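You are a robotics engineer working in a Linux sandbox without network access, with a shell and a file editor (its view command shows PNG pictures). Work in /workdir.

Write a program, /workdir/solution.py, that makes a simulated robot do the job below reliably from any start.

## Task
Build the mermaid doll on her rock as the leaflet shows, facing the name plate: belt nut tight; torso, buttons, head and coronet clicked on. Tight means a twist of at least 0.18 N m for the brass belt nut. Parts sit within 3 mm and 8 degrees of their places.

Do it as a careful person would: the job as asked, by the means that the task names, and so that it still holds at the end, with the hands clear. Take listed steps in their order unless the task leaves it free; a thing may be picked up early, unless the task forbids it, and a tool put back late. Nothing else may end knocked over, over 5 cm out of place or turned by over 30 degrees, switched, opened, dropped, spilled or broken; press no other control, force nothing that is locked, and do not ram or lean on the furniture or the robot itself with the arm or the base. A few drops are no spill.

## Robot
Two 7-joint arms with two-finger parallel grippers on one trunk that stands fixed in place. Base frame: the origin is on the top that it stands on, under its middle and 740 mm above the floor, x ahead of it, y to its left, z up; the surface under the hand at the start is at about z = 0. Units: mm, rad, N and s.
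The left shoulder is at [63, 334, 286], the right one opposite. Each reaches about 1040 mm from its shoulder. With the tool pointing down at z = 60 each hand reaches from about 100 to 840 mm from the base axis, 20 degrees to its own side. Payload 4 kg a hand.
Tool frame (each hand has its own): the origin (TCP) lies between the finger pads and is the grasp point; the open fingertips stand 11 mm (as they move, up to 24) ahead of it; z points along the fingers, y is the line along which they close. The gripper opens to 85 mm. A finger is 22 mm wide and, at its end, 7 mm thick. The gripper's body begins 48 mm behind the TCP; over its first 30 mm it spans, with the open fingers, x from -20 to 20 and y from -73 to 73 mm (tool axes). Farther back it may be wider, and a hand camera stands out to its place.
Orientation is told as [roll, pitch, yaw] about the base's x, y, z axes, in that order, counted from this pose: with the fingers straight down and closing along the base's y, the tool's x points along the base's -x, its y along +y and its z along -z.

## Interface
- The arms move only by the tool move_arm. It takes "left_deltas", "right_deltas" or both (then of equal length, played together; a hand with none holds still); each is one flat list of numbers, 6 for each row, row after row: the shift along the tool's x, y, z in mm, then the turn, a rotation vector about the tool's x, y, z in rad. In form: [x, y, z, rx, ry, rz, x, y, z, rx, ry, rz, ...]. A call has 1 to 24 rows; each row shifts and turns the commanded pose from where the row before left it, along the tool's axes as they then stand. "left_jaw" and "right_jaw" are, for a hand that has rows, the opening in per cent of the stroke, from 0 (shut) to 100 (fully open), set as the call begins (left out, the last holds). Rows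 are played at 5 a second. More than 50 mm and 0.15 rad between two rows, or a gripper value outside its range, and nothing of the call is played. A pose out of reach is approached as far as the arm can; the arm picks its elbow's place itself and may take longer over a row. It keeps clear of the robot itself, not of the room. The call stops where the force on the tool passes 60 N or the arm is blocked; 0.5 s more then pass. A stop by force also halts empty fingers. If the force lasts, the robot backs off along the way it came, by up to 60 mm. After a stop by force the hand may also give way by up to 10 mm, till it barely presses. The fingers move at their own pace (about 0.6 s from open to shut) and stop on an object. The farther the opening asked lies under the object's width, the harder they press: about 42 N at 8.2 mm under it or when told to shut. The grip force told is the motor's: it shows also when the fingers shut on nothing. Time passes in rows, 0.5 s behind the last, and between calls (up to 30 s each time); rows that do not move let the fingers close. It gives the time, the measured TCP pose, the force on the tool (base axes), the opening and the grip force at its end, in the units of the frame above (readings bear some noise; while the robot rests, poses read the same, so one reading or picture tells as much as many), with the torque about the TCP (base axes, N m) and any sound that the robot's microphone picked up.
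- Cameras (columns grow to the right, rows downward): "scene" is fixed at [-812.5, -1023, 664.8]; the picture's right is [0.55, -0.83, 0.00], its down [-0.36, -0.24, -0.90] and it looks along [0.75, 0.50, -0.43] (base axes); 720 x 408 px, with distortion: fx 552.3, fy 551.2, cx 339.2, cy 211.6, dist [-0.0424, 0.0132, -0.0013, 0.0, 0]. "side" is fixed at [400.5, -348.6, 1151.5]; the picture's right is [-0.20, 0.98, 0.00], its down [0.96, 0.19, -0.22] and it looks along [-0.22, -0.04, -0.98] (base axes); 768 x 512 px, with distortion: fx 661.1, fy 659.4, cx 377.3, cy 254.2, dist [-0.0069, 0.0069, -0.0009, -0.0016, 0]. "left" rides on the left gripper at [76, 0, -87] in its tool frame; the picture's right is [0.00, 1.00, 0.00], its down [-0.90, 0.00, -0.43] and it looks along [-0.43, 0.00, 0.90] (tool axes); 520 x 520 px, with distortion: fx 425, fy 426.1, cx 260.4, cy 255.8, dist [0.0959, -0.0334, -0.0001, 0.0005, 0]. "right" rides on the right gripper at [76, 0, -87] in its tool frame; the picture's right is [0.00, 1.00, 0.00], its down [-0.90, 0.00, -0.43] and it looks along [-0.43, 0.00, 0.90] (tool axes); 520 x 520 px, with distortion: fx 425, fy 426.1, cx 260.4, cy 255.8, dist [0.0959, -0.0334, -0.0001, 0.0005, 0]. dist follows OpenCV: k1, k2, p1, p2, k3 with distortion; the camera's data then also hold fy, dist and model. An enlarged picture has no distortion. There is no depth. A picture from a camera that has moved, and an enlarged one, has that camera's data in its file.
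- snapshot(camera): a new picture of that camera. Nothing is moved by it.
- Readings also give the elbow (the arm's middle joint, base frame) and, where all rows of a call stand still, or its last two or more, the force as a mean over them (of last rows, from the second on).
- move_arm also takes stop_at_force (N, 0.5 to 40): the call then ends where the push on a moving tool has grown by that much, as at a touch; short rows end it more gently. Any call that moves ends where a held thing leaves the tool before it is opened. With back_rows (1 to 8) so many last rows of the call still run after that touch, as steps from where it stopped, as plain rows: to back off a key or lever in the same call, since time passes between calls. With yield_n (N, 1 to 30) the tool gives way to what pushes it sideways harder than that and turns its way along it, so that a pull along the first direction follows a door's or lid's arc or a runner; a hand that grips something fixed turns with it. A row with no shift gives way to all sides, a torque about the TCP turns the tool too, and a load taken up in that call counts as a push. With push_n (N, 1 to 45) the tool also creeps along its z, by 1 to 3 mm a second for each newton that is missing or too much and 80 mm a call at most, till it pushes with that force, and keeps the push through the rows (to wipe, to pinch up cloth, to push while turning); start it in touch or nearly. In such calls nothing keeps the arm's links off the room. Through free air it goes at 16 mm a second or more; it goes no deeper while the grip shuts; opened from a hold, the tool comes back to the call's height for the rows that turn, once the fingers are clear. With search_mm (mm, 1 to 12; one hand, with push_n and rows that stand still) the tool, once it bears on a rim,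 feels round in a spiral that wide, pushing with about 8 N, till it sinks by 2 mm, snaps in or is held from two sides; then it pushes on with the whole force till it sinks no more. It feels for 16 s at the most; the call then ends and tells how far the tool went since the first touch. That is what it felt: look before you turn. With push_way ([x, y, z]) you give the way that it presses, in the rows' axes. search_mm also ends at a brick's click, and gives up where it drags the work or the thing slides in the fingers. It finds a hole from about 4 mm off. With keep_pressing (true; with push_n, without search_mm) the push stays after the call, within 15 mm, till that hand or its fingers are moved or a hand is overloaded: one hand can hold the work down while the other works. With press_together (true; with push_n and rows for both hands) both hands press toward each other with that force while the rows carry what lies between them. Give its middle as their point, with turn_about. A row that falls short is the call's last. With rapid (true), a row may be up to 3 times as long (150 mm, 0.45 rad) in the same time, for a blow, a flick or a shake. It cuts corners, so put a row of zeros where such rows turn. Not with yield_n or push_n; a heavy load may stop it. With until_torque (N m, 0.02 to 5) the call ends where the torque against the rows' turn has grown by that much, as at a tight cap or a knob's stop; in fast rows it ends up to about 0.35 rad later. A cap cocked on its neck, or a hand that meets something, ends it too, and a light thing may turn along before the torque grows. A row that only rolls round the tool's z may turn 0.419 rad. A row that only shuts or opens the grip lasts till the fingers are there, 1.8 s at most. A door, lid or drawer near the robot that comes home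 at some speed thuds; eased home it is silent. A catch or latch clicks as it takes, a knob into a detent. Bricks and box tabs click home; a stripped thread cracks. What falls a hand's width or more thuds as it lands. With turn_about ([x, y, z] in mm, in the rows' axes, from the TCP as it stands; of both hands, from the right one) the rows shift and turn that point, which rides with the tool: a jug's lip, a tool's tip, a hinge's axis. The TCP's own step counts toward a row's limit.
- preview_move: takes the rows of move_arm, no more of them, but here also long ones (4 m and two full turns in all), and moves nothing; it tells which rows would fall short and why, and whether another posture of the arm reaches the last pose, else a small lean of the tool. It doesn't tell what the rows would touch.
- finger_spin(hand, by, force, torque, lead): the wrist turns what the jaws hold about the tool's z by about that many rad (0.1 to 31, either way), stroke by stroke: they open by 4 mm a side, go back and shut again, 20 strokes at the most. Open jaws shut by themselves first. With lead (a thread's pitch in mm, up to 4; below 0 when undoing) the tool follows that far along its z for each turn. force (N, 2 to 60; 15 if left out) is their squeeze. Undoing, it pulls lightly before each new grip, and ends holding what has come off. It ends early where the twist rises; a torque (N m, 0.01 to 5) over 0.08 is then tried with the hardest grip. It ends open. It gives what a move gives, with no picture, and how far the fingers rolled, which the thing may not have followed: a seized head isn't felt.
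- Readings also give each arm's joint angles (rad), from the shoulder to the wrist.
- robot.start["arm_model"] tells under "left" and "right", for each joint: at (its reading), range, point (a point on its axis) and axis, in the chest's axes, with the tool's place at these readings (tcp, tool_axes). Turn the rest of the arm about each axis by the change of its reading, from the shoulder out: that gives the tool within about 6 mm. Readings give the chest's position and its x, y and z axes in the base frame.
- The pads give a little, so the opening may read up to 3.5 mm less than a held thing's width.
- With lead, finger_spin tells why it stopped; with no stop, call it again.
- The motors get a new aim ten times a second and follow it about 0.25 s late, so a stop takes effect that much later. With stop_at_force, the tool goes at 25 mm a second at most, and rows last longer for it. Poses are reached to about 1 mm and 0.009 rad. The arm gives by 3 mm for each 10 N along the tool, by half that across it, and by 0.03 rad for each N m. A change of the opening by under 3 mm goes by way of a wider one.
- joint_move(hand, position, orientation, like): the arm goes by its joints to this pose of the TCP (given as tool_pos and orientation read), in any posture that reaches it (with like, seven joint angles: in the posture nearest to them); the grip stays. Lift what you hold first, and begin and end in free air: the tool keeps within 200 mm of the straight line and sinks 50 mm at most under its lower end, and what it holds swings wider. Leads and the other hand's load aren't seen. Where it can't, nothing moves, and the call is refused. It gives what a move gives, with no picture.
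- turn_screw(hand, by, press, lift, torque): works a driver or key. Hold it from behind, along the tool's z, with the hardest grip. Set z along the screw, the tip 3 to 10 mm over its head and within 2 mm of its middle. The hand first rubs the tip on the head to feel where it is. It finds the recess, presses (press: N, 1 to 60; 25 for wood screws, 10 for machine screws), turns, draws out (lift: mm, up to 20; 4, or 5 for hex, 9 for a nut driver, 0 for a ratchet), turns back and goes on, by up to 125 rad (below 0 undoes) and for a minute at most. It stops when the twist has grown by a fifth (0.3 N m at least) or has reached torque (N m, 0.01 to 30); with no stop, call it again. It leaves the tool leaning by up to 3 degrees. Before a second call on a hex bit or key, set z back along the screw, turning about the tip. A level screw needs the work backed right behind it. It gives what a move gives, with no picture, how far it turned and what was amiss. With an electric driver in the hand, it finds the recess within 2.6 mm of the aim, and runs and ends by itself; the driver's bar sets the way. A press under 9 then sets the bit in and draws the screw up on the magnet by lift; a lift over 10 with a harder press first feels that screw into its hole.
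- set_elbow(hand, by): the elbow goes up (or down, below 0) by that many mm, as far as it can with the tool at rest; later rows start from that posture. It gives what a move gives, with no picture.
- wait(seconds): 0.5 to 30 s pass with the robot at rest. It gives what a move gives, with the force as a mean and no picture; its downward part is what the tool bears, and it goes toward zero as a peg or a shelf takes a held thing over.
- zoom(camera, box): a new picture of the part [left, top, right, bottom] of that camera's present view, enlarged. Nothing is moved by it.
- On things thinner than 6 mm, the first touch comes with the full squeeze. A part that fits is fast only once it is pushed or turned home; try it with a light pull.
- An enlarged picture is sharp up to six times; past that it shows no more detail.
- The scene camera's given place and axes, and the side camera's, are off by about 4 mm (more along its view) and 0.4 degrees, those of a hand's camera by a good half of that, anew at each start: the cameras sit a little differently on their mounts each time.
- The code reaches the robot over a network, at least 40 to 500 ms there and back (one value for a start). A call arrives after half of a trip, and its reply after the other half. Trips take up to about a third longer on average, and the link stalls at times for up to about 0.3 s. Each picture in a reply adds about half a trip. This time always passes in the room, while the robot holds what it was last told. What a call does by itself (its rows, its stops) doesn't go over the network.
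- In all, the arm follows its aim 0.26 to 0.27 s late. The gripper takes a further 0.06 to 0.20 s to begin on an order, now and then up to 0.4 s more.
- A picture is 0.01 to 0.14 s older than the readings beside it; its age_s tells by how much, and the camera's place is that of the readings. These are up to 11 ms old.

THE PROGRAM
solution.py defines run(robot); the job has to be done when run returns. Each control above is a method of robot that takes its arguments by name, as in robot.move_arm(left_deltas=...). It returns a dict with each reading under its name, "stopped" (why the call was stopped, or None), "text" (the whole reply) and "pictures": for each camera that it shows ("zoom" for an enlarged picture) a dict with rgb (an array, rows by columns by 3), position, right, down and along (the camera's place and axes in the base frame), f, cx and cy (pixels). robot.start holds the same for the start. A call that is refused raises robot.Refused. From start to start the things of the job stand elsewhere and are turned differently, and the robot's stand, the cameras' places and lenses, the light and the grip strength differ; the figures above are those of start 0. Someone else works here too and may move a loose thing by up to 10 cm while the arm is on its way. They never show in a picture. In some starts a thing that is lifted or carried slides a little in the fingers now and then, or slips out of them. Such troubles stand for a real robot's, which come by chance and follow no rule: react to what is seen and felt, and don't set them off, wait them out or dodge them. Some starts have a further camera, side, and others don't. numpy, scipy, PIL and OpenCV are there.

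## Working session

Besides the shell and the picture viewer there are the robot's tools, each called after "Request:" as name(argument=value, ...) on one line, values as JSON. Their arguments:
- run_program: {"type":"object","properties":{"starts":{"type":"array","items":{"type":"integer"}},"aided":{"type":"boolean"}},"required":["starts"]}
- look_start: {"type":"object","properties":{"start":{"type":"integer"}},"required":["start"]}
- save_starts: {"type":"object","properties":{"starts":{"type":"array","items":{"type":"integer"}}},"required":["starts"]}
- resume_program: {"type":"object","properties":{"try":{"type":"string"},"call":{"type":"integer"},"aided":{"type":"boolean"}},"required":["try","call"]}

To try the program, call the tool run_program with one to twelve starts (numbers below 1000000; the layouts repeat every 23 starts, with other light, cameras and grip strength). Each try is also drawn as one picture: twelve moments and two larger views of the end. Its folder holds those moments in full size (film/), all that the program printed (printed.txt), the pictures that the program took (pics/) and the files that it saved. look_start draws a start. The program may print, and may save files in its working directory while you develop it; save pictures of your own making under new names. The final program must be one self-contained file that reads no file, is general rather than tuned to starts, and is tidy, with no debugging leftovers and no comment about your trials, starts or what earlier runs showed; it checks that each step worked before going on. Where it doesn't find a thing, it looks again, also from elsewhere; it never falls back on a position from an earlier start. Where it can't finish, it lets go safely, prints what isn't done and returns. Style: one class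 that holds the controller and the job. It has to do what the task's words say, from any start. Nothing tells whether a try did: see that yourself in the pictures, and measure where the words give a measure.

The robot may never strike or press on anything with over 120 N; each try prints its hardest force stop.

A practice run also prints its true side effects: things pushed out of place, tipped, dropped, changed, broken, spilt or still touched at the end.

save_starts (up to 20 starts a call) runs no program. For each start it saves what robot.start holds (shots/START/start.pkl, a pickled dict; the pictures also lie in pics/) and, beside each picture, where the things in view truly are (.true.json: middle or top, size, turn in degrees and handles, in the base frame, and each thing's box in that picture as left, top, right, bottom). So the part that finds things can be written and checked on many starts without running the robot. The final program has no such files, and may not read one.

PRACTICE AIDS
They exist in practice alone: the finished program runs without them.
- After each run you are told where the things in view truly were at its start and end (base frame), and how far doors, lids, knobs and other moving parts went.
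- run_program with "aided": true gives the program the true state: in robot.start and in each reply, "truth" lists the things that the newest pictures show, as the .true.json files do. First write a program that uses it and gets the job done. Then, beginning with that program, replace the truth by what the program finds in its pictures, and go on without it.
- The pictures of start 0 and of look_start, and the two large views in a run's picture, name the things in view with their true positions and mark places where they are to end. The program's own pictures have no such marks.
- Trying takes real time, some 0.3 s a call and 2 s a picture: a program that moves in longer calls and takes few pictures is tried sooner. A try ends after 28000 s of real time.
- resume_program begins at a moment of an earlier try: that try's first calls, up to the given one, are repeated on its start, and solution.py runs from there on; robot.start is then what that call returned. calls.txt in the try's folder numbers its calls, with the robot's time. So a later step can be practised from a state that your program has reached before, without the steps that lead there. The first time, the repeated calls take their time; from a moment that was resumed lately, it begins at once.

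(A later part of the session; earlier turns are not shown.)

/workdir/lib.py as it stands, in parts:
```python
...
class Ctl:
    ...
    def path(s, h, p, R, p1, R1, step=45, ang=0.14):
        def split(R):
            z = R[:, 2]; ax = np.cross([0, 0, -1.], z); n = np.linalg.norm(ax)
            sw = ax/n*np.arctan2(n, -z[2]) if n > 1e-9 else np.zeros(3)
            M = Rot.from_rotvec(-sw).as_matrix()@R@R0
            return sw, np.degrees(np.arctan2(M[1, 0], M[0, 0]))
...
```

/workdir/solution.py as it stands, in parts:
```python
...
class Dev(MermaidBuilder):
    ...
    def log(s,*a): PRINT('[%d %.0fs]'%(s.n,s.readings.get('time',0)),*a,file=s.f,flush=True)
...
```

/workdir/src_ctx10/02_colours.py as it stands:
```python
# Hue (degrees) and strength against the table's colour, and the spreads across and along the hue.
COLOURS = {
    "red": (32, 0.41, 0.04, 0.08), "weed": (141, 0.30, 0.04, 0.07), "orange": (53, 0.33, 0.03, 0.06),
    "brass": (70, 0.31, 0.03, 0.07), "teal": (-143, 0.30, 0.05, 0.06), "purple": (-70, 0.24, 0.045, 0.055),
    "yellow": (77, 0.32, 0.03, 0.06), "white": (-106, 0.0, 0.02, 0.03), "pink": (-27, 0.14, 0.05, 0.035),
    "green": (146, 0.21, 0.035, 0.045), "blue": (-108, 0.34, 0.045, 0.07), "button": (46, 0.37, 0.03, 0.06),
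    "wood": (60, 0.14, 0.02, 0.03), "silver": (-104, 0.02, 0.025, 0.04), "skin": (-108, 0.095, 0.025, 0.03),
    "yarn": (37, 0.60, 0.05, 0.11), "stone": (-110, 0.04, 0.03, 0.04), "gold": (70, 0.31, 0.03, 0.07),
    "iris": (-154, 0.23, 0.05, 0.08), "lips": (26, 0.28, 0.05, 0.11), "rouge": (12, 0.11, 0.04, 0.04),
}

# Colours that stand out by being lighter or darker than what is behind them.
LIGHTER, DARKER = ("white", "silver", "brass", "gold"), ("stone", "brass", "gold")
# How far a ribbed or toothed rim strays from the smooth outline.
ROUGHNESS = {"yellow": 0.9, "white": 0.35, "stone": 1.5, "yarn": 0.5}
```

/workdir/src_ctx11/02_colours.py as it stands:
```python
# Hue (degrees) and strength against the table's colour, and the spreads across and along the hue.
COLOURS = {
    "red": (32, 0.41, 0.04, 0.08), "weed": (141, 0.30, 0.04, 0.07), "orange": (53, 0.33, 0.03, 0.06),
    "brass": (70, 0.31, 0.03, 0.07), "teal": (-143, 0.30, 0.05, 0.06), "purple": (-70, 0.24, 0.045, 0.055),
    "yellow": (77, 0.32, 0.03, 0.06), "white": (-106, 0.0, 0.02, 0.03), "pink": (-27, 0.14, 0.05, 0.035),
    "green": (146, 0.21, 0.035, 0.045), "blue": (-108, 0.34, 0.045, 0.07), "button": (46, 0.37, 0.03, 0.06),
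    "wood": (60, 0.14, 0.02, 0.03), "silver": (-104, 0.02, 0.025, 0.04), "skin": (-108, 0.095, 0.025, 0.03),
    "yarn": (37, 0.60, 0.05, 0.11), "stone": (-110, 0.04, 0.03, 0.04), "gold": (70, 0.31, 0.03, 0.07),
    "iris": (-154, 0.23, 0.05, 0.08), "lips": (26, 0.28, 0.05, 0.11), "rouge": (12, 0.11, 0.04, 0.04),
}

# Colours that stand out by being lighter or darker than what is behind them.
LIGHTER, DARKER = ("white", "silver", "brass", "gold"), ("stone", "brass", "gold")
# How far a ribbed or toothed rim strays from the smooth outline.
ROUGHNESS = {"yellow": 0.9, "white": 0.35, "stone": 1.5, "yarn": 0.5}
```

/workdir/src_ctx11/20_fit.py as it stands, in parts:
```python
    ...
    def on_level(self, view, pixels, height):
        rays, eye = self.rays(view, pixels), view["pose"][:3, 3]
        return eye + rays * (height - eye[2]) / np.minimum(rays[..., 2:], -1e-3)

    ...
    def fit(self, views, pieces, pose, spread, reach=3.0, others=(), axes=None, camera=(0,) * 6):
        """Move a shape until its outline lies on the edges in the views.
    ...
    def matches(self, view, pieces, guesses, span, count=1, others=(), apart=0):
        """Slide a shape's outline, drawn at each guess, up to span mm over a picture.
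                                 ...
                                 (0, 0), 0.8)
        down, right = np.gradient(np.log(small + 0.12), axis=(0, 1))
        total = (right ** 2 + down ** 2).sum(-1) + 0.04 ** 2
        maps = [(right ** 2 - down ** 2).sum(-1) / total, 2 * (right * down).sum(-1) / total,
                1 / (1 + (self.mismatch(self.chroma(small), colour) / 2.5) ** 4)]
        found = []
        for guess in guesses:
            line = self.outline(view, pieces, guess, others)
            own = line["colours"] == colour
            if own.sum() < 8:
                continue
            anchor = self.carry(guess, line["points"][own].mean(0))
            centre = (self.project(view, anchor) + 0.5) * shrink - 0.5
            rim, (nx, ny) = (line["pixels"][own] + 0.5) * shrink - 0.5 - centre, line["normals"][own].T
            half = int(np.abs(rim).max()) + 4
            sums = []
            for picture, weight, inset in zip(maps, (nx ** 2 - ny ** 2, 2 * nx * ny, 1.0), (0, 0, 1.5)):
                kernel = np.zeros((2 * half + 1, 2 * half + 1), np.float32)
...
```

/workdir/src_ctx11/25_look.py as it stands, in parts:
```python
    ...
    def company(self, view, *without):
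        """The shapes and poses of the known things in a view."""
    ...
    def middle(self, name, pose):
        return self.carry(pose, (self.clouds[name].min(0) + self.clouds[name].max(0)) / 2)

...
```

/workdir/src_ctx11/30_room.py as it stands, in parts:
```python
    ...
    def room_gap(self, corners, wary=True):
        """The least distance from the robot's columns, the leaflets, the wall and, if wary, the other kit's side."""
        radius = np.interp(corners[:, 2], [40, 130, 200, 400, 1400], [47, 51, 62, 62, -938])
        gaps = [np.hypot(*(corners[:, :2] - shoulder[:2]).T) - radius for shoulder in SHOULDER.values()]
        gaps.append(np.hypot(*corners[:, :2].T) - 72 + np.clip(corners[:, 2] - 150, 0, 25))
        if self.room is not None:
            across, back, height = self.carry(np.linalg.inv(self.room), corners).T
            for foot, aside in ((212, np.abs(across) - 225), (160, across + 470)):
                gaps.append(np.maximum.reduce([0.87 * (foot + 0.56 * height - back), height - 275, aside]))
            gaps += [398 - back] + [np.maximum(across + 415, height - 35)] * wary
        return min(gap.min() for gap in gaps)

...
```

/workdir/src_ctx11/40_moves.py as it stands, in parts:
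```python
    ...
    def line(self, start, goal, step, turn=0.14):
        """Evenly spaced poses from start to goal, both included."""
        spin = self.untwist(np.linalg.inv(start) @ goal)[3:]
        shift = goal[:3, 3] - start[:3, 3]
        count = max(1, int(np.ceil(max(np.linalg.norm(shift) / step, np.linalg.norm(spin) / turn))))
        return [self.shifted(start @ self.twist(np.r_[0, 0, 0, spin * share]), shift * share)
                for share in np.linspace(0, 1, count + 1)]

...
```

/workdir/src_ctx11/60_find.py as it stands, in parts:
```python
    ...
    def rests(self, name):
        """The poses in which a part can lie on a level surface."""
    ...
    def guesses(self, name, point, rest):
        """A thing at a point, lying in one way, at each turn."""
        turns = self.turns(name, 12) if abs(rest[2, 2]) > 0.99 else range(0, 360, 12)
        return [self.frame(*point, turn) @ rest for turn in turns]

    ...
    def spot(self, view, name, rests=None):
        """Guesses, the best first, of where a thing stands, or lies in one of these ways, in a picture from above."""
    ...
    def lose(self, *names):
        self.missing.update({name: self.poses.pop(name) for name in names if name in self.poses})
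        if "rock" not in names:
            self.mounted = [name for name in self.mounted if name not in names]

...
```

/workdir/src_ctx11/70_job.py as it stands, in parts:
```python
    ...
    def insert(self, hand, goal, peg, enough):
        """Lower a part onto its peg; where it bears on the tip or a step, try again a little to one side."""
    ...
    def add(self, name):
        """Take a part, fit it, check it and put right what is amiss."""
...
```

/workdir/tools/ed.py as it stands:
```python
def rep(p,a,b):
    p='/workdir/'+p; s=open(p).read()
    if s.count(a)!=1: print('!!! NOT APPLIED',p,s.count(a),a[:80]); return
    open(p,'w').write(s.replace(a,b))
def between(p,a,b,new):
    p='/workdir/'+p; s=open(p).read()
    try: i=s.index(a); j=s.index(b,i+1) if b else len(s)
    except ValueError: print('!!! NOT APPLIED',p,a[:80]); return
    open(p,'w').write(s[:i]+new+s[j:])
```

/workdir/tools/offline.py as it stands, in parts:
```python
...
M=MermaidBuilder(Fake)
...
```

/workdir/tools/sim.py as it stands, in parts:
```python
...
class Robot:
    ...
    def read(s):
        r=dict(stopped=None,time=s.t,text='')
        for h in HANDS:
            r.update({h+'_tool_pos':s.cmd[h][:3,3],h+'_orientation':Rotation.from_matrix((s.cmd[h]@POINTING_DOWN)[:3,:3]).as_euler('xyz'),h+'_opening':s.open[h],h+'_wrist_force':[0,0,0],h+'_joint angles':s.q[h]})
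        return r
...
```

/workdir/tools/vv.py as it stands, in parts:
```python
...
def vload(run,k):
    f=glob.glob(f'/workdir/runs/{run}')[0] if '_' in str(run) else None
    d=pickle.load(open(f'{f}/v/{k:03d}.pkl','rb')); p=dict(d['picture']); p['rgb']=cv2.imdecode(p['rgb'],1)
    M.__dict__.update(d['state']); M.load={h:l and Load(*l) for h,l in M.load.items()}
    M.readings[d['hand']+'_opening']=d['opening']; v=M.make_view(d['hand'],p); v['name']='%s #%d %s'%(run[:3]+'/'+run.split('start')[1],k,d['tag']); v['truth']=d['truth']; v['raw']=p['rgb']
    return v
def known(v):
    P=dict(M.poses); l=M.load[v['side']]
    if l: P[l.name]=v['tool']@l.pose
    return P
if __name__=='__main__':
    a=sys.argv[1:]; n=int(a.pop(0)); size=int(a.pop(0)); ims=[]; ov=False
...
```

```bash
cd /workdir; grep -H "LYING" runs/02[678]*/log.txt | cut -c1-170 | grep -v "start243" | awk '{$3="";print}' | head -70
```

```text
runs/026_start1/log.txt:[98 239s]  #43-47 right arm none [10.8 9.4 12.6 13.1 11.9 9.7] cpu 50 [([267.0, 138.0, 180.0], -99.0, [32.0, 52.0, 65.0])]
runs/026_start1/log.txt:[111 382s]  #48-53 right arm none [12.5 14.6 10.6 8.9 9.9 11.2] cpu 55 [([267.0, 138.0, 180.0], -99.0, [32.0, 52.0, 65.0])]
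runs/026_start10/log.txt:[81 224s]  #34-36 starfish [167.8 397.8 7. ] lean 0 [27.6 21.9 32.7 23.5 14.3 15.5] cpu 9 [([167.0, 396.0, 7.0], -74.0, [39.0, 40.0, 14.0
runs/026_start10/log.txt:[134 342s]  #49-52 right button [291.2 69.7 36.6] lean 90 [25.1 24.1 26.1 25.3 26.3 25.5] cpu 7 []
runs/026_start10/log.txt:[156 413s]  #54-57 right button [319.4 60.7 36.7] lean 93 [29. 27.6 28.1 14.8 25. 24.4] cpu 8 []
runs/026_start10/log.txt:[186 494s]  #62-65 right button [272.1 288.5 5.2] lean 0 [75.1 48.7 37. 28.1 33.9 21.1] cpu 6 []
runs/026_start10/log.txt:[231 619s]  #73-75 left button [253.5 19.3 33.1] lean 0 [80.4 53.7 40.6 29. 53. 20.5] cpu 5 []
runs/026_start10/log.txt:[272 712s]  #83-87 necklace [233.9 -30. 4.1] lean 172 [37.1 31.5 24.5 20.5 23.2 21.9] cpu 11 [([233.0, -29.0, 8.0], -104.0, [27.0, 27.0,
runs/026_start10/log.txt:[302 790s]  #91-95 head [262.8 -33.8 29.9] lean 16 [38.6 21.6 21. 15.1 20.8 15.6] cpu 24 []
runs/026_start10/log.txt:[312 829s]  #97-101 head [261.3 -34.7 27.1] lean 65 [20.9 17. 21.2 15.2 28. 21.4] cpu 26 []
runs/026_start16/log.txt:[59 176s]  #27-27 starfish none [45.3 53.5 70.5 84.8 84.7 0. ] cpu 5 [([114.0, 336.0, 7.0], -116.0, [39.0, 40.0, 14.0])]
runs/026_start16/log.txt:[61 184s]  #28-28 starfish none [45.3 53.5 70.5 84.8 84.7 0. ] cpu 4 [([114.0, 336.0, 7.0], -116.0, [39.0, 40.0, 14.0])]
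runs/026_start16/log.txt:[64 193s]  #29-29 starfish none [45.3 53.5 70.5 84.8 84.7 0. ] cpu 4 [([114.0, 336.0, 7.0], -116.0, [39.0, 40.0, 14.0])]
runs/026_start16/log.txt:[67 204s]  #30-30 starfish none [45.3 53.5 70.5 84.8 84.7 0. ] cpu 4 [([114.0, 336.0, 7.0], -116.0, [39.0, 40.0, 14.0])]
runs/026_start16/log.txt:[69 210s]  #31-31 starfish none [45.3 53.5 70.5 84.8 84.7 0. ] cpu 4 [([114.0, 336.0, 7.0], -116.0, [39.0, 40.0, 14.0])]
runs/026_start16/log.txt:[72 225s]  #32-32 starfish none [45.3 53.5 70.5 84.8 84.7 0. ] cpu 4 [([114.0, 336.0, 7.0], -116.0, [39.0, 40.0, 14.0])]
runs/026_start16/log.txt:[75 235s]  #33-33 starfish none [45.3 53.5 70.5 84.8 84.7 0. ] cpu 4 [([114.0, 336.0, 7.0], -116.0, [39.0, 40.0, 14.0])]
runs/026_start16/log.txt:[80 258s]  #34-34 starfish none [45.3 53.5 70.5 84.8 84.7 0. ] cpu 4 [([114.0, 336.0, 7.0], -116.0, [39.0, 40.0, 14.0])]
runs/026_start16/log.txt:[155 430s]  #56-60 wig [288.9 -28.2 29.6] lean 126 [47.8 35.1 40.7 39.9 33.2 40.3] cpu 27 [([289.0, -27.0, 33.0], 161.0, [54.0, 50.0, 60.0
runs/026_start16/log.txt:[180 510s]  #65-69 wig [ 332.4 -334.9 23.8] lean 91 [34.8 33.7 37.7 33.5 27.2 30. ] cpu 25 [([333.0, -332.0, 24.0], 148.0, [54.0, 50.0, 6
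runs/026_start16/log.txt:[237 629s]  #89-90 coronet none [ 0. 9. 18.5 19.9 13.6 11.9] cpu 6 []
runs/026_start16/log.txt:[247 667s]  #91-95 coronet [305.3 197.8 7.1] lean 0 [30.9 24.8 31. 28.9 23.4 26.1] cpu 12 []
runs/026_start18/log.txt:[82 220s]  #30-32 starfish [148. 425.2 7. ] lean 0 [51. 36.8 49.6 35.3 49.7 35.3] cpu 9 [([146.0, 423.0, 7.0], -77.0, [39.0, 40.0, 14.0
runs/026_start18/log.txt:[144 357s]  #48-51 nut [350.2 272. 6. ] lean 0 [35. 35.4 34.9 27.7 28.6 28.9] cpu 10 [([350.0, 271.0, 6.0], 175.0, [28.0, 28.0, 12.0])]
runs/026_start18/log.txt:[186 484s]  #59-63 torso [295.6 -33.4 39.8] lean 0 [30.8 30.4 19.2 26.6 12.7 12. ] cpu 44 []
runs/026_start18/log.txt:[260 645s]  #87-92 left arm [397.6 -87.2 20.1] lean 97 [52.6 36.5 66.4 66.5 28.5 26.1] cpu 40 [([398.0, -87.0, 20.0], -151.0, [32.0, 52.0,
runs/026_start2/log.txt:[163 368s]  #64-68 left arm none [13.4 7.7 17.6 8.2 17.5 10.5] cpu 54 [([186.0, -496.0, 180.0], -99.0, [32.0, 52.0, 65.0])]
runs/026_start2/log.txt:[173 482s]  #69-73 left arm [ 187.9 -383. 13.8] lean 65 [29.7 11.4 30.9 9.9 28.5 7.8] cpu 40 [([186.0, -496.0, 180.0], -99.0, [32.0, 52
runs/026_start6/log.txt:[116 357s]  #40-44 seaweed [269.9 274.2 8.4] lean 96 [42.8 23.5 29.1 25.4 39.4 21. ] cpu 66 [([270.0, 275.0, 9.0], -172.0, [23.0, 21.0, 70
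runs/026_start6/log.txt:[162 542s]  #58-62 coral [379.3 311.7 7.6] lean 94 [85. 63.1 39.7 22. 39.2 39.3] cpu 80 [([380.0, 312.0, 8.0], 80.0, [24.0, 23.0, 62.0])
runs/026_start6/log.txt:[253 743s]  #85-89 urchin [477.9 74. 12.9] lean 10 [70. 70. 60.7 59.2 37.4 20.7] cpu 8 [([479.0, 74.0, 12.0], -112.0, [30.0, 30.0, 19.0
runs/026_start6/log.txt:[283 835s]  #93-97 fin [182.1 158.6 18.3] lean 154 [15.6 12.6 12.8 13.4 30.4 28. ] cpu 29 [([182.0, 158.0, 19.0], -105.0, [82.0, 83.0, 12.0
runs/026_start8/log.txt:[312 899s]  #96-100 urchin [ 473.2 -168.7 8.5] lean 176 [58. 57.5 56.5 42.6 46.1 41.2] cpu 7 [([473.0, -168.0, 10.0], -152.0, [30.0, 30.
runs/026_start8/log.txt:[327 944s]  #103-105 urchin [ 474.1 -168.4 5.5] lean 173 [56.9 55.5 29. 32.6 30.5 30.4] cpu 5 [([473.0, -168.0, 10.0], -152.0, [30.0, 30
runs/026_start8/log.txt:[354 1016s]  #110-113 urchin [ 18.2 -153.9 12.6] lean 102 [29.1 24.8 15. 23.7 15.2 23. ] cpu 7 [([18.0, -154.0, 15.0], 96.0, [30.0, 30.0
runs/026_start8/log.txt:[384 1112s]  #118-120 urchin [ 67.4 -159.9 9.5] lean 0 [50.6 34.4 41. 23.1 40.4 22.7] cpu 6 [([68.0, -159.0, 10.0], -34.0, [30.0, 30.0,
runs/026_start8/log.txt:[397 1136s]  #123-127 urchin [ 67.6 -160.3 9.5] lean 0 [43.1 25.9 41.5 24.9 10.8 24.1] cpu 7 [([68.0, -159.0, 10.0], -34.0, [30.0, 30.0,
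runs/026_start8/log.txt:[410 1159s]  #130-134 urchin [ 67.7 -160. 9.5] lean 0 [52.9 36.9 43.2 26.3 41.7 24.6] cpu 7 [([68.0, -159.0, 10.0], -34.0, [30.0, 30.0,
runs/026_start8/log.txt:[424 1185s]  #137-140 urchin [ 67.6 -160.4 9.5] lean 0 [42.3 27.2 41.9 25.3 3.9 9.5] cpu 6 [([68.0, -159.0, 10.0], -34.0, [30.0, 30.0,
runs/026_start8/log.txt:[489 1340s]  #156-160 fin [ 223.1 -292.1 5.7] lean 178 [12.1 11.1 13.1 10.4 14.6 14.8] cpu 23 [([223.0, -292.0, 6.0], 164.0, [82.0, 83.0,
runs/026_start8/log.txt:[514 1419s]  #165-169 fin [ -48.9 -859.7 4.4] lean 179 [ 9.1 9.1 11. 9.1 12.8 11.8] cpu 28 [([-49.0, -859.0, 6.0], -79.0, [82.0, 83.0,
runs/026_start9/log.txt:[115 316s]  #40-42 purple tail section [232.7 221. 14.1] lean 74 [28.1 28. 29.5 26.1 26.3 16.1] cpu 10 [([234.0, 221.0, 15.0], -158.0, [3
runs/026_start9/log.txt:[183 480s]  #59-61 blue tail section [397.1 220.2 10.3] lean 179 [29.8 27.3 31.4 28. 6.7 5.9] cpu 6 [([399.0, 220.0, 12.0], 48.0, [42.0,
runs/026_start9/log.txt:[223 569s]  #75-78 teal tail section [356.7 219.3 9.9] lean 176 [29. 28.9 6. 5.8 6.1 5.6] cpu 7 [([358.0, 220.0, 12.0], 24.0, [50.0,
runs/026_start9/log.txt:[262 654s]  #92-96 green tail section [300.8 136.1 40. ] lean 0 [22.8 17.3 8.6 9.3 7.3 8.1] cpu 7 [([302.0, 137.0, 40.0], -109.0, [54.0
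runs/026_start9/log.txt:[290 713s]  #106-106 green tail section none [77.5 77.7 56.8 5.4 5.4 4.3] cpu 2 [([278.0, 101.0, 64.0], -99.0, [54.0, 54.0, 24.0])]
runs/026_start9/log.txt:[295 727s]  #107-109 green tail section [276.7 95. 58.5] lean 62 [20.5 25.9 35.5 34.9 16.6 24.4] cpu 5 [([278.0, 101.0, 64.0], -99.0, [54
runs/026_start9/log.txt:[312 778s]  #112-114 green tail section none [20.3 27.1 25.1 30. 8.2 8. ] cpu 7 [([278.0, 101.0, 64.0], -99.0, [54.0, 54.0, 24.0])]
runs/026_start9/log.txt:[323 825s]  #115-118 green tail section [275.5 96.3 63.6] lean 80 [16.3 21. 7.3 23.9 7. 14. ] cpu 9 [([278.0, 101.0, 64.0], -99.0, [54
runs/026_start9/log.txt:[337 865s]  #121-123 green tail section [278.7 103.1 65.9] lean 61 [21.7 23.1 20.9 34.7 6.4 5.3] cpu 7 [([278.0, 101.0, 64.0], -99.0, [54
runs/026_start9/log.txt:[348 894s]  #126-126 green tail section none [ 6.4 5.3 38.3 39. 38.2 30.1] cpu 3 [([278.0, 101.0, 64.0], -99.0, [54.0, 54.0, 24.0])]
runs/026_start9/log.txt:[351 902s]  #127-127 green tail section none [ 6.4 5.3 38.3 39. 38.2 30.1] cpu 3 [([278.0, 101.0, 64.0], -99.0, [54.0, 54.0, 24.0])]
runs/026_start9/log.txt:[358 926s]  #128-130 green tail section [278.4 102.8 66.1] lean 63 [21.5 21.3 8.1 7.9 6.5 6.5] cpu 7 [([278.0, 101.0, 64.0], -99.0, [54
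runs/026_start9/log.txt:[370 958s]  #133-133 green tail section none [ 6.5 38.3 39.4 38.8 14.8 30.2] cpu 3 [([278.0, 101.0, 64.0], -99.0, [54.0, 54.0, 24.0])]
runs/026_start9/log.txt:[373 967s]  #134-134 green tail section none [ 6.5 38.3 39.4 38.8 14.8 30.2] cpu 3 [([278.0, 101.0, 64.0], -99.0, [54.0, 54.0, 24.0])]
runs/026_start9/log.txt:[376 978s]  #135-135 green tail section none [ 6.5 38.3 39.4 38.8 14.8 30.2] cpu 4 [([278.0, 101.0, 64.0], -99.0, [54.0, 54.0, 24.0])]
runs/026_start9/log.txt:[379 990s]  #136-136 green tail section none [ 6.5 38.3 39.4 38.8 14.8 30.2] cpu 4 [([278.0, 101.0, 64.0], -99.0, [54.0, 54.0, 24.0])]
runs/026_start9/log.txt:[381 997s]  #137-137 green tail section none [ 6.5 38.3 39.4 38.8 14.8 30.2] cpu 4 [([278.0, 101.0, 64.0], -99.0, [54.0, 54.0, 24.0])]
runs/026_start9/log.txt:[388 1018s]  #138-141 green tail section [278.3 97.6 62.7] lean 67 [25.2 26.1 35.6 37.9 22.3 24.7] cpu 7 [([278.0, 101.0, 64.0], -99.0, [5
runs/026_start9/log.txt:[422 1106s]  #147-151 frill [461.9 303.4 5. ] lean 0 [14.4 12.7 13.2 16.6 11.3 10.6] cpu 6 [([463.0, 303.0, 5.0], -107.0, [57.0, 57.0, 10.
runs/026_start9/log.txt:[453 1161s]  #161-165 frill none [11.6 26.7 14.6 18.8 8.3 10.4] cpu 7 [([279.0, 101.0, 81.0], -100.0, [57.0, 57.0, 10.0])]
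runs/026_start9/log.txt:[463 1188s]  #166-170 frill none [ 8.7 8.6 9.6 10. 6.2 5.7] cpu 8 [([279.0, 101.0, 81.0], -100.0, [57.0, 57.0, 10.0])]
runs/026_start9/log.txt:[470 1205s]  #171-175 frill none [27.6 23.8 14.9 17.5 4.7 6.2] cpu 9 [([279.0, 101.0, 81.0], -100.0, [57.0, 57.0, 10.0])]
runs/026_start9/log.txt:[474 1216s]  #176-176 frill none [27.6 23.8 14.9 17.5 4.7 6.2] cpu 3 [([279.0, 101.0, 81.0], -100.0, [57.0, 57.0, 10.0])]
runs/026_start9/log.txt:[476 1221s]  #177-177 frill none [27.6 23.8 14.9 17.5 4.7 6.2] cpu 3 [([279.0, 101.0, 81.0], -100.0, [57.0, 57.0, 10.0])]
runs/026_start9/log.txt:[484 1246s]  #178-182 frill [283.2 103.3 62.1] lean 71 [24.3 28.7 38.2 39.3 13.5 16.4] cpu 8 [([279.0, 101.0, 81.0], -100.0, [57.0, 57.0, 1
runs/026_start9/log.txt:[501 1293s]  #184-188 frill none [18.5 20.9 18.7 22.5 9.6 11.6] cpu 8 [([279.0, 101.0, 81.0], -100.0, [57.0, 57.0, 10.0])]
runs/026_start9/log.txt:[513 1341s]  #189-193 frill [276.2 77.6 35.2] lean 20 [27.2 28.6 15.2 15.3 8.2 8.2] cpu 7 [([279.0, 101.0, 81.0], -100.0, [57.0, 57.0, 1
runs/027_start16/log.txt:[107 285s]  #36-38 starfish [171.5 384.6 7. ] lean 0 [81.1 81.6 81.4 81.1 75. 76.1] cpu 12 [([168.0, 383.0, 7.0], -134.0, [39.0, 40.0, 1
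runs/027_start16/log.txt:[126 341s]  #42-44 starfish [177. 379. 7.] lean 0 [83.3 80.3 70.6 75. 79.3 83.1] cpu 11 [([174.0, 378.0, 7.0], -141.0, [39.0, 40.0, 14.0
```

```bash
cd /workdir; cat tools/exp2.py; cat tools/embed.py; sed -n 1,200p tools/devrun.py | cut -c1-220 | head -80
```

```text
"""Partial jobs and drop tests; the plan is chosen by the start's first reading."""
from devrun import *
import glob
def which(robot):
    best=[]
    for f in glob.glob('/workdir/shots/*/start.pkl'):
        d=pickle.load(open(f,'rb')); best.append((np.linalg.norm(np.array(d['left_tool_pos'])-robot.start['left_tool_pos'])+np.linalg.norm(np.array(d['right_tool_pos'])-robot.start['right_tool_pos']),int(f.split('/')[-2])))
    return min(best)[1]
SHORT={n.replace('right ','r').replace('left ','l').split()[0]:n for n in PARTS}
class Exp(Lenient):
    plans={}; limit=1300; dropping=None
    def build(s):
        k=which(s.robot); plan=s.plans[k].split(); s.log('PLAN',k,plan); s.rng=np.random.default_rng(k+s.seed)
        s.attempt(s.survey)
        for word in plan:
            name=SHORT[word.strip('!-')]; s.dropping=word.count('!'); s.only=word.endswith('-'); s.inspections=0; ok=False
            if s.readings['time']>s.limit: print('no time for',word); break
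            s.deadline=s.readings['time']+420
            for k in range(6+s.dropping):
                try: s.add(name); ok=True; break
                except Setback as e:
                    s.log('Setback:',e); MermaidBuilder.recover(s)
                    if 'ONLY' in str(e): ok=True; break
                    if 'ENOUGH' in str(e) or 'search time' in str(e) or s.readings['time']>s.deadline: break
            if s.load[s.hand]:
                try: s.set_down(s.hand)
                except Setback as e: s.log('Setback:',e); MermaidBuilder.recover(s)
            if s.load[s.hand]: s.jaws(s.hand,85); s.load[s.hand]=None
            if not ok:
                print('FAILED',name); s.log('FAILED',name)
                if name in ('torso','head') and name not in s.mounted: break
            if name in ('coronet',) and s.extra: s.pictures()
        for h in HANDS: s.attempt(s.park,h)
    seed=0
    def lower(s,*a):
        if s.readings['time']>s.deadline: raise Setback('ENOUGH time')
        return super().lower(*a)
    def search(s,*names):
        s.log(' search',names); s.until=s.readings['time']+(200 if s.tag=='survey' else 110); MermaidBuilder.search(s,*names)
    def put(s,hand):
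        name=s.load[hand].name
        if s.dropping:
            s.dropping-=1
            a,b=s.missing[name][:3,3],s.poses['rock'][:3,3]; share=s.rng.uniform(0.1,0.8); p=a+(b-a)*share; p[2]=0
            z=s.rng.uniform(130,280); way=(b-a)*[1,1,0]; way*=40/np.linalg.norm(way)
            V=[(3*np.linalg.norm(s.untwist(np.linalg.inv(s.aim[hand])@P)[3:])+c,k,P) for k,(c,t,P) in enumerate(s.viewpoints(hand,p,z+110,(0,-12,-25)))]
            P=min(V)[2]; P=s.shifted(P,np.r_[p[:2]-P[:2,3],0]) if s.gap(hand,s.shifted(P,np.r_[p[:2]-P[:2,3],0]),60,s.obstacles(),1)>20 else P
            s.travel(hand,P); ok=s.is_free(hand,[s.shifted(P,way)],60,s.obstacles(),15)
            s.log(' DROP',name,'at',P[:3,3],ok)
            s.move(hand,s.shifted(P,way*ok),step=14,opening=s.opening(hand)+6,rest=1); s.jaws(hand,0)
            raise Setback('dropped on purpose')
        if s.only:
            s.set_down(hand); raise Setback('ONLY')
        super().put(hand)
"""solution.py = the program with the logging wrapper in the same file."""
m=open('/workdir/mer.py').read(); m=m[:m.index('def run(robot)')]
d=open('/workdir/tools/devrun.py').read(); d=d[d.index('cv2.setNumThreads'):d.index('class Lenient')]
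d=d.replace("mer_used.print=lambda *a:(s.log(*a),print(*a) if","globals()['print']=lambda *a:(s.log(*a),PRINT(*a) if").replace("def log(s,*a): print(","def log(s,*a): PRINT(")
d=d.replace("        from layouts import NAMES\n","        NAMES={}\n")
open('/workdir/solution.py','w').write(m+'import os,time,pickle,traceback,inspect\nPRINT=print\n'+d+'\ndef run(robot): go(robot,cap=25)\n')
"""Development wrapper: logs to log.txt, keeps pictures and states."""
import os; os.environ['OMP_NUM_THREADS']=os.environ['OPENBLAS_NUM_THREADS']='1'
import sys; sys.path.insert(0,'/workdir'); sys.path.insert(0,'/workdir/tools')
import shutil,time,pickle,traceback,re,inspect
shutil.copy('/workdir/mer.py','mer_used.py'); sys.path.insert(0,os.getcwd())
from mer_used import *
import mer_used
cv2.setNumThreads(1)
np.set_printoptions(precision=1,suppress=True,linewidth=200)
STATE=('fallen','poses','load','missing','taken','fitted','struck','raked','blanks','mounted','fast','room','aim','hand','mount','white','failed')
class Dev(MermaidBuilder):
    def __init__(s,robot):
        if 'left_tool_pos' not in robot.start: robot.start.update(robot.wait(seconds=0.5))
        if not all(h in robot.start.get('pictures',{}) for h in HANDS): robot.start['pictures']={h:robot.snapshot(camera=h)['pictures'][h] for h in HANDS}
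        super().__init__(robot); s.n=0; s.k=0; s.t0=time.time(); s.f=open('log.txt','w'); os.makedirs('v',exist_ok=True); s.tag='survey'; s.truth={}
        mer_used.print=lambda *a:(s.log(*a),print(*a) if not str(a[0]).startswith('Setback') else None)
    def log(s,*a): print('[%d %.0fs]'%(s.n,s.readings.get('time',0)),*a,file=s.f,flush=True)
    def call(s,control,**a):
        r=super().call(control,**a); s.n+=1; who=[f.function for f in inspect.stack(0)[1:5] if f.function not in('move','rise','call','check','jaws')][:1]
        for t in r.get('truth') or []: s.truth[t['name']]=t
        if control not in('zoom','snapshot'):
            ex={k:v for k,v in r.items() if v is not None and not k.startswith(('left_','right_','chest','stopped','left joints','right joints')) and k not in('text','time','pictures','truth','stops so far')}
            st=(r.get('stopped') or '').replace('the force on the tool changed by as much as was asked','FORCE').split('; the commanded')[0]
            if st or ex or control=='finger_spin': s.log('  ',who,control,st[:160],ex or '','F',s.force(s.hand),'w %.1f z %.1f'%(s.opening(s.hand),s.tool(s.hand)[2,3]))
        return r
    def make_view(s,hand,picture):
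        v=super().make_view(hand,picture); s.k+=1; v['k']=s.k
        d=dict(picture); d['rgb']=cv2.imencode('.jpg',picture['rgb'],[1,95])[1]
        pickle.dump(dict(hand=hand,picture=d,opening=s.opening(hand),tag=s.tag,state={k:getattr(s,k) for k in STATE}|{'load':{h:l and tuple(l) for h,l in s.load.items()}},truth=s.readings.get('truth')),open('v/%03d.pkl'%
        return v
    def fit(s,*a,**k):
        m=super().fit(*a,**k); s.last=m; s.scores=getattr(s,'scores',[])[-5:]+[m.score]; return m
    def d(s,a,b): 
        t=s.untwist(np.linalg.inv(s.upright(a))@b)-s.untwist(np.linalg.inv(s.upright(a))@a); return str(t*[1,1,1,57.3,57.3,57.3])
    def examine(s,hand,name,guess,doubt,turns):
        m,v=super().examine(hand,name,guess,doubt,turns); s.log(' examine #%d'%s.k,hand[0],name,'%.2f'%m.score,m.pose[:3,3],'%.0f'%s.yaw_of(m.pose),'d',s.d(guess,m.pose)); return m,v
    def recognise(s,hand,view,name):
        super().recognise(hand,view,name)
        if name in('rock','tray'): s.log(' recognise',name,name in s.poses,np.array(getattr(s,'scores',[]))*100)
    def calibrate(s,hand):
        super().calibrate(hand); s.log(' calibrate',hand,'%.2f'%s.last.score,s.untwist(s.mount[hand])*[1,1,1,1e3,1e3,1e3],s.poses['rock'][:2,3],'%.1f'%s.yaw_of(s.poses['rock']))
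    def grasp(s,name,c,*a):
        s.log(' grasp',name,c.hand,'cost %.0f tilt %.0f w %d lean %.0f'%(c.cost,np.degrees(np.arcsin(-((s.poses[name]@c.grip)[2,0]))),c.width,s.lean_of(s.poses[name])),*a); super().grasp(name,c,*a)
    def set_down(s,hand):
        n=s.load[hand].name; s.log(' SET_DOWN',n); super().set_down(hand); P=s.poses.get(n,s.missing[n]); s.log(' set',P[:3,3],'lean %.0f'%s.lean_of(P),n in s.poses)
    def slide(s,name):
        r=super().slide(name); s.log(' SLIDE',name,r); return r
    def turn_part(s,name,t): s.log(' TURN_PART',name,'%.1f'%t); super().turn_part(name,t)
    def recognise_lying(s,hand,view,name):
        t=time.process_time(); k=view['k']; super().recognise_lying(hand,view,name); P=s.poses.get(name)
        s.log(' LYING #%d-%d'%(k,s.k),name,'none' if P is None else '%s lean %.0f'%(s.middle(name,P),s.lean_of(P)),np.array(s.scores)*100,'cpu %.0f'%(time.process_time()-t),s.told(name))
    def told(s,name):
        from layouts import NAMES
        return [(t['centre'],t['yaw'],t.get('size')) for k,t in s.truth.items() if NAMES.get(k,k)==name]
    def jaws(s,hand,o):
        z=s.aim[hand][2,3]; super().jaws(hand,o); s.log(' jaws %.0f: w %.1f grip %.0f dz %.1f'%(o,s.opening(hand),s.readings[hand+'_grasp_force'],s.tool(hand)[2,3]-z),s.force(hand))
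    def travel(s,hand,goal,opening=None):
        super().travel(hand,goal,opening)
        if not s.is_upright(hand): s.log(' NOT UPRIGHT',hand,np.array(s.readings[hand+'_joint angles']),s.posture(hand,s.tool(hand)))
    def arrive(s,hand,goal,reply):
        try: super().arrive(hand,goal,reply)
        except Setback: s.log(' short',goal[:3,3],s.tool(hand)[:3,3],np.array(s.readings[hand+'_joint angles']),s.posture(hand,goal),reply['text'][:300]); raise
    def see_load(s,hand,free=False):
        a=s.load[hand].pose; v=super().see_load(hand,free); b=s.load[hand].pose; T=v['tool']@b; n=s.load[hand].name
        e=np.r_[(b-a)[:3,3],np.degrees(s.untwist(b@np.linalg.inv(a))[3:])]
        rel=(T[:3,3]-s.seat(n)[:3,3]) if PARTS[n].host in s.poses and not free else ''
        s.log(' load #%d'%s.k,'%.2f/%.2f'%tuple(s.scores[-2:]),e,'w %.1f'%s.opening(hand),'to seat',rel); return v
    def see_doll(s,hand,*w):
        a=s.poses['rock']
        try: super().see_doll(hand,*w)
        finally: s.log(' doll #%d %.2f'%(s.k,s.last.score),s.d(a,s.last.pose))
    def see_peg(s,hand,name):
        h=PARTS[name].host; a=s.poses[h]; super().see_peg(hand,name); s.log(' peg #%d'%s.k,np.array(s.scores[-2:])*100,s.d(a,s.poses[h]))
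    def lower(s,hand,goal,peg):
        r=super().lower(hand,goal,peg); s.log(' lower left %.1f of %d'%(r,peg),'F',s.force(hand)); return r
    def press(s,hand,name):
        z=s.tool(hand)[2,3]; super().press(hand,name); s.log(' press',name in s.fast,'dz %.1f'%(s.tool(hand)[2,3]-z))
    def take_off(s,name): s.log(' TAKE_OFF',name); super().take_off(name)
    def push_down(s,name): s.log(' PUSH_DOWN',name); super().push_down(name)
    def turn_fin(s,t): s.log(' TURN_FIN %.1f'%t); super().turn_fin(t)
```

```bash
cd /workdir; grep -H "LYING" runs/02[78]*/log.txt | cut -c1-150 | awk '{$2="";$3="";print}' | sed 's/\/log.txt//' | grep -v none | cut -c1-90 | awk '{k=$1; sub(/:.*/,"",k); c[k]++; if(c[k]<5) print}' | head -50; cd tools; python3 vv.py 4 320 026_start16 n 89 91-95 028_start475 203 205
```

```text
runs/027_start16:[107   #36-38 starfish [171.5 384.6 7. ] lean 0 [81.1 81.6 81.4 81.1 75. 
runs/027_start16:[126   #42-44 starfish [177. 379. 7.] lean 0 [83.3 80.3 70.6 75. 79.3 83.
runs/027_start16:[152   #47-49 starfish [176.6 384.7 7. ] lean 0 [82.1 82. 82. 82. 78.2 81
runs/027_start16:[171   #53-55 starfish [174.5 384. 7. ] lean 0 [82.6 81.6 71.3 78.4 78.2 
runs/027_start230:[115   #40-42 starfish [ 153.1 -179.3 7. ] lean 0 [70.4 70.3 70.7 70.5 7
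runs/027_start230:[140   #45-47 starfish [ 101.6 -191.8 7. ] lean 0 [78.1 78.8 78.4 78.3 7
runs/027_start230:[404   #127-131 frill [ 375.3 -236.1 5. ] lean 0 [71.2 67. 63.9 71.5 71.
runs/027_start232:[112   #41-43 starfish [ -16.8 -130.6 7. ] lean 0 [46.7 84.5 84.6 84.7 8
runs/027_start232:[130   #47-49 starfish [128.5 -17.8 7. ] lean 0 [83.3 61.3 77.3 83. 82.9
runs/027_start239:[66   #27-29 urchin [643.1 335. 9.5] lean 169 [55.7 57.8 58.1 59. 55.1 5
runs/027_start239:[101   #34-38 urchin [ 2.9 -177.7 9.7] lean 176 [56.3 57.3 58. 55. 53. 5
runs/027_start243:[347   #121-123 nut [463.5 386. 6. ] lean 0 [56.7 44.2 46.4 49.4 61.9 62
runs/027_start244:[256   #85-87 blue tail section [446. 204. 12.] lean 0 [87.5 84.4 85.5 7
runs/027_start250:[115   #40-42 starfish [ 184.8 -232.1 7. ] lean 0 [74.7 75.3 73.6 74.5 7
runs/028_start461:[67   #28-30 urchin [590. 352.1 9.5] lean 0 [41.7 41.4 42.1 40.1 42.5 43
runs/028_start462:[254   #82-84 purple tail section [ 158.2 -125.4 12. ] lean 0 [73.7 80.1
runs/028_start464:[285   #100-102 teal tail section [457.6 289.8 12. ] lean 0 [51.7 50.8 5
runs/028_start467:[316   #111-115 frill [504.9 428.6 5. ] lean 0 [73.8 73.4 73.7 73.5 73.3
runs/028_start470:[110   #37-39 starfish [172.5 396.9 7. ] lean 0 [78.7 78.5 78.4 78.6 78.
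runs/028_start475:[608   #215-219 coronet [ 508.1 -110.1 14. ] lean 116 [29.3 33.3 36. 40.
runs/028_start478:[99   #36-38 starfish [154.4 367.4 7. ] lean 0 [77.9 78.2 77.9 78. 78.1 
runs/028_start478:[354   #119-123 frill [487.2 399.5 5. ] lean 0 [76.1 69.2 69.8 74.9 75.8
```

View /tmp/g.png

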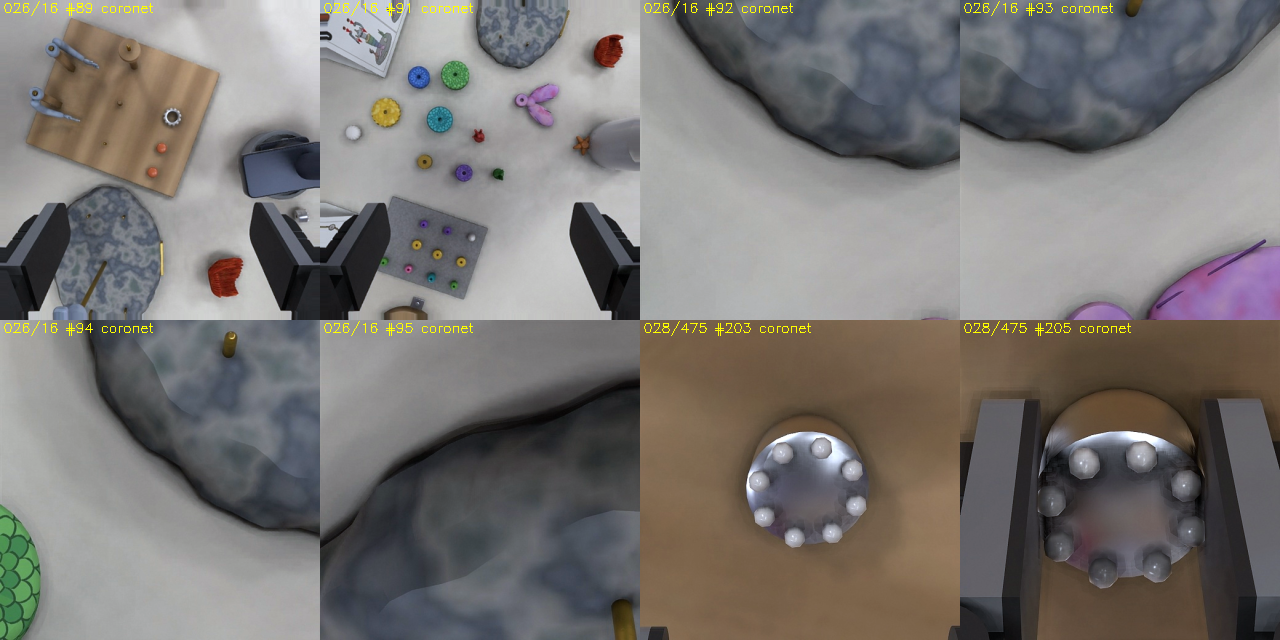

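```bash
cd /workdir; awk '/== coronet/{f=1} f' runs/028_start461/log.txt | cut -c1-160 | head -30; cat > /tmp/co.py <<'E'
import sys; sys.path.insert(0,'/workdir/tools')
from vv import *
import re,mer
def chrome(on):
    if on: mer.COLOURS['chrome']=(55,0.05,0.035,0.09); mer.LIGHTER=("white","silver","brass","gold","chrome"); mer.DARKER=("stone","brass","gold","chrome")
    else: mer.COLOURS.pop('chrome',None)
for f in sorted(glob.glob('/workdir/runs/028*')):
    run=f.split('/')[-1]; t=open(f+'/log.txt').read(); t=t[t.index('== coronet'):]; out=[]
    for kind,k in re.findall(r'(examine|load|INSPECT) #(\d+)',t):
        v=vload(run,int(k)); P=known(v).get('coronet')
        if P is None: continue
        r=[]
        for on in (0,1):
            chrome(on); r.append(M.fit([v],M.shapes['coronet'],P,(1,1,3*(kind=='INSPECT'),0,0,6),3,M.company(v,'coronet')))
        out.append('%s %.0f/%.0f d%.1f'%(kind[0],100*r[0].score,100*r[1].score,np.linalg.norm((r[0].pose-r[1].pose)[:3,3])))
    print(run[-3:],' | '.join(out))
E
python3 /tmp/co.py
```

```text
[575 1251s] == coronet real 1656 cpu 50
[575 1251s]  grasp coronet left cost 4 tilt 0 w 20 lean 0
[577 1254s]  jaws 32: w 33.0 grip 0 dz -2.3 [ 0.3 -0.4 -0.4]
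[580 1266s]  examine #212 l coronet 0.81 [ 141.  -159.4    8. ] -111 d [ 0.2  0.   0.   0.   0.  -0.1]
[582 1269s]  examine #213 l coronet 0.85 [ 141.  -159.4    8. ] -111 d [0.1 0.  0.  0.  0.  0.1]
[584 1273s]  jaws -64: w 20.7 grip 26 dz -0.2 [-0.4  0.3  0.6]
[585 1273s]  load #214 0.79/0.80 [-1.6 -0.1 -0.  -0.4 -0.9 -0.5] w 20.7 to seat 
[589 1282s]  doll #215 0.54 [ 0.3 -0.1 -0.  -0.   0.  -0. ]
[590 1282s]  peg #216 [47.8 41.9] [ 0.  -0.3  0.   0.   0.  -0.1]
[592 1285s]  load #217 0.74/0.73 [ 0.  -0.  -0.  -0.  -0.2  0.2] w 20.7 to seat [ 1.2 -0.8 24.5]
[594 1288s]  load #218 0.74/0.75 [-0.  -0.   0.  -0.  -0.1  0. ] w 20.7 to seat [-0.6  0.6 13.2]
[595 1292s]  lower left 0.9 of 11 F [1.  0.2 2.2]
[596 1294s]    ['press'] move_arm stopped in row 9 (left hand): FORCE {'heard': 'snap'} F [0.3 0.3 0.7] w 20.7 z 297.5
[596 1294s]  press True dz -4.1
[597 1296s]  jaws 29: w 29.1 grip 0 dz 0.2 [ 0.7  0.2 -0.2]
[600 1299s]  doll #219 0.55 [ 0.1 -0.1  0.  -0.   0.   0. ]
[601 1299s]  INSPECT #220 coronet 0.75 height 0.9 lean 0.0 turn 0.1 xy [ 0.1 -0.4]
[605 1312s] The mermaid is built.
[605 1312s] END real 1728 cpu 52
461 e 81/79 d0.0 | e 85/83 d0.0 | l 77/79 d0.0 | l 75/72 d0.1 | l 75/67 d0.1 | I 74/68 d0.1
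462 e 81/78 d0.0 | e 86/84 d0.0 | l 81/82 d0.0 | l 75/70 d0.1 | l 75/66 d0.0 | I 87/79 d0.1
464 e 83/80 d0.0 | e 86/84 d0.0 | l 83/82 d0.0 | l 75/71 d0.1 | l 75/67 d0.1 | I 87/80 d0.4
465 e 80/78 d0.0 | e 86/84 d0.0 | l 82/82 d0.0 | l 75/71 d0.0 | l 75/65 d0.1 | I 87/77 d0.2
466 e 81/79 d0.0 | e 86/83 d0.0 | l 83/82 d0.1 | l 78/74 d0.0 | l 78/70 d0.0 | I 84/84 d0.0
467 e 77/76 d0.0 | e 76/75 d0.0 | l 71/73 d0.0 | l 57/54 d0.1 | l 59/52 d0.1 | I 84/74 d0.2
470 e 78/76 d0.0 | e 71/71 d0.0 | l 71/74 d0.0 | l 58/58 d0.2 | l 59/55 d0.1 | I 85/76 d0.5
472 e 81/79 d0.0 | e 86/84 d0.0 | l 81/80 d0.1 | l 74/70 d0.1 | l 74/67 d0.1 | I 87/79 d0.0
475 e 82/81 d0.0 | e 87/85 d0.0 | l 81/81 d0.0
477 e 82/80 d0.0 | e 84/81 d0.0 | l 83/82 d0.0 | l 74/69 d0.1 | l 74/66 d0.0 | I 88/78 d0.1
478 e 76/75 d0.0 | e 72/72 d0.0 | l 71/72 d0.0 | l 62/58 d0.1 | l 63/57 d0.0 | I 85/76 d0.1
482 e 80/77 d0.0 | e 82/80 d0.0 | l 80/80 d0.0 | l 74/70 d0.0 | l 74/65 d0.0 | I 86/78 d0.3
```

```bash
cd /workdir; cat > /tmp/e.py <<'E'
import sys; sys.path.insert(0,'/workdir/tools')
from ed import *
rep('src/02_colours.py','''"rouge": (12, 0.11, 0.04, 0.04),
''','''"rouge": (12, 0.11, 0.04, 0.04),
    "chrome": (60, 0.02, 0.025, 0.07),
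''')
rep('src/02_colours.py','''LIGHTER, DARKER = ("white", "silver", "brass", "gold"), ("stone", "brass", "gold")''','''LIGHTER, DARKER = ("white", "silver", "brass", "gold", "chrome"), ("stone", "brass", "gold", "chrome")''')
rep('src/20_fit.py','''            own = line["colours"] == colour
''','''            own = (line["colours"] == colour) | (colour in ("silver", "chrome"))
''')
rep('src/30_room.py','''the leaflets, the wall and''','''the leaflets, the walls and''')
rep('src/30_room.py','''gaps += [398 - back] +''','''gaps += [398 - back, across + 1160] +''')
E
python3 /tmp/e.py; python3 build.py; cat > /tmp/sp3.py <<'E'
import sys; sys.path.insert(0,'/workdir/tools')
from vv import *
import re
def rank(run,k,name,xy,count=30):
    v=vload(run,k); M.lose(name); M.blanks=[]; rests=M.rests(name); under=M.on_level(v,v['centre']-[0,30],0)
    if len(xy)==3: xy=M.on_level(v,np.array(xy[:2],float),8)[:2]
    g=[x for r in rests for x in M.guesses(name,under,r)]
    ms=M.matches(v,M.shapes[name],g,np.inf,count,(),20)
    d=[np.linalg.norm(M.middle(name,m.pose)[:2]-xy) for m in ms]; i=next((i for i,x in enumerate(d) if x<18),None)
    s=[np.linalg.norm(M.middle(name,p)[:2]-xy)<18 for p in M.spot(v,name,rests)]
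    print(run,k,name,'rank',i,'%.2f'%(ms[i].score if i is not None else 0),'others',[round(m.score,2) for m,x in zip(ms,d) if x>=18][:4],'spot',s.index(True) if True in s else None,flush=True)
if __name__=='__main__':
    rank('028_start475',206,'coronet',(153,-158)); rank('028_start475',215,'coronet',(153,-158)); rank('026_start16',89,'coronet',(490,348,0)); rank('026_start16',89,'necklace',(279,190,0)); rank('026_start10',83,'necklace',(234,-30))
    if len(sys.argv)>1:
      for f in sorted(glob.glob('/workdir/runs/02[678]*')):
        run=f.split('/')[-1]; seen=set()
        for k,name,x,y in re.findall(r'LYING #(\d+)-\d+ ([a-z ]+) \[ *(\S+) +(\S+)',open(f+'/log.txt').read()):
            if name in seen or name in('coronet',) or name=='starfish' and run[:3]=='027': continue
            seen.add(name); rank(run,int(k),name,(float(x),float(y)))
E
python3 /tmp/sp3.py all
```

```text
028_start475 206 coronet rank 0 0.64 others [0.59, 0.5, 0.48, 0.46] spot 0
028_start475 215 coronet rank 0 0.75 others [0.57, 0.57, 0.56, 0.53] spot 0
026_start16 89 coronet rank 13 0.43 others [0.81, 0.62, 0.61, 0.47] spot None
026_start16 89 necklace rank 2 0.62 others [0.67, 0.66, 0.61, 0.6] spot 0
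026_start10 83 necklace rank 6 0.54 others [0.61, 0.6, 0.59, 0.58] spot 2Traceback (most recent call last):
  File "/tmp/sp3.py", line 19, in <module>
    seen.add(name); rank(run,int(k),name,(float(x),float(y)))
                    ~~~~^^^^^^^^^^^^^^^^^^^^^^^^^^^^^^^^^^^^^
  File "/tmp/sp3.py", line 5, in rank
    v=vload(run,k); M.lose(name); M.blanks=[]; rests=M.rests(name); under=M.on_level(v,v['centre']-[0,30],0)
                                                     ~~~~~~~^^^^^^
  File "/workdir/mer.py", line 1227, in rests
    centre, period = self.weight_centre(name), 0 if name == "head" else PARTS[name].period
                     ~~~~~~~~~~~~~~~~~~^^^^^^
  File "/workdir/mer.py", line 1115, in weight_centre
    is_round = name == "head" or not PARTS[name].period
                                     ~~~~~^^^^^^
KeyError: 'right arm none'
```

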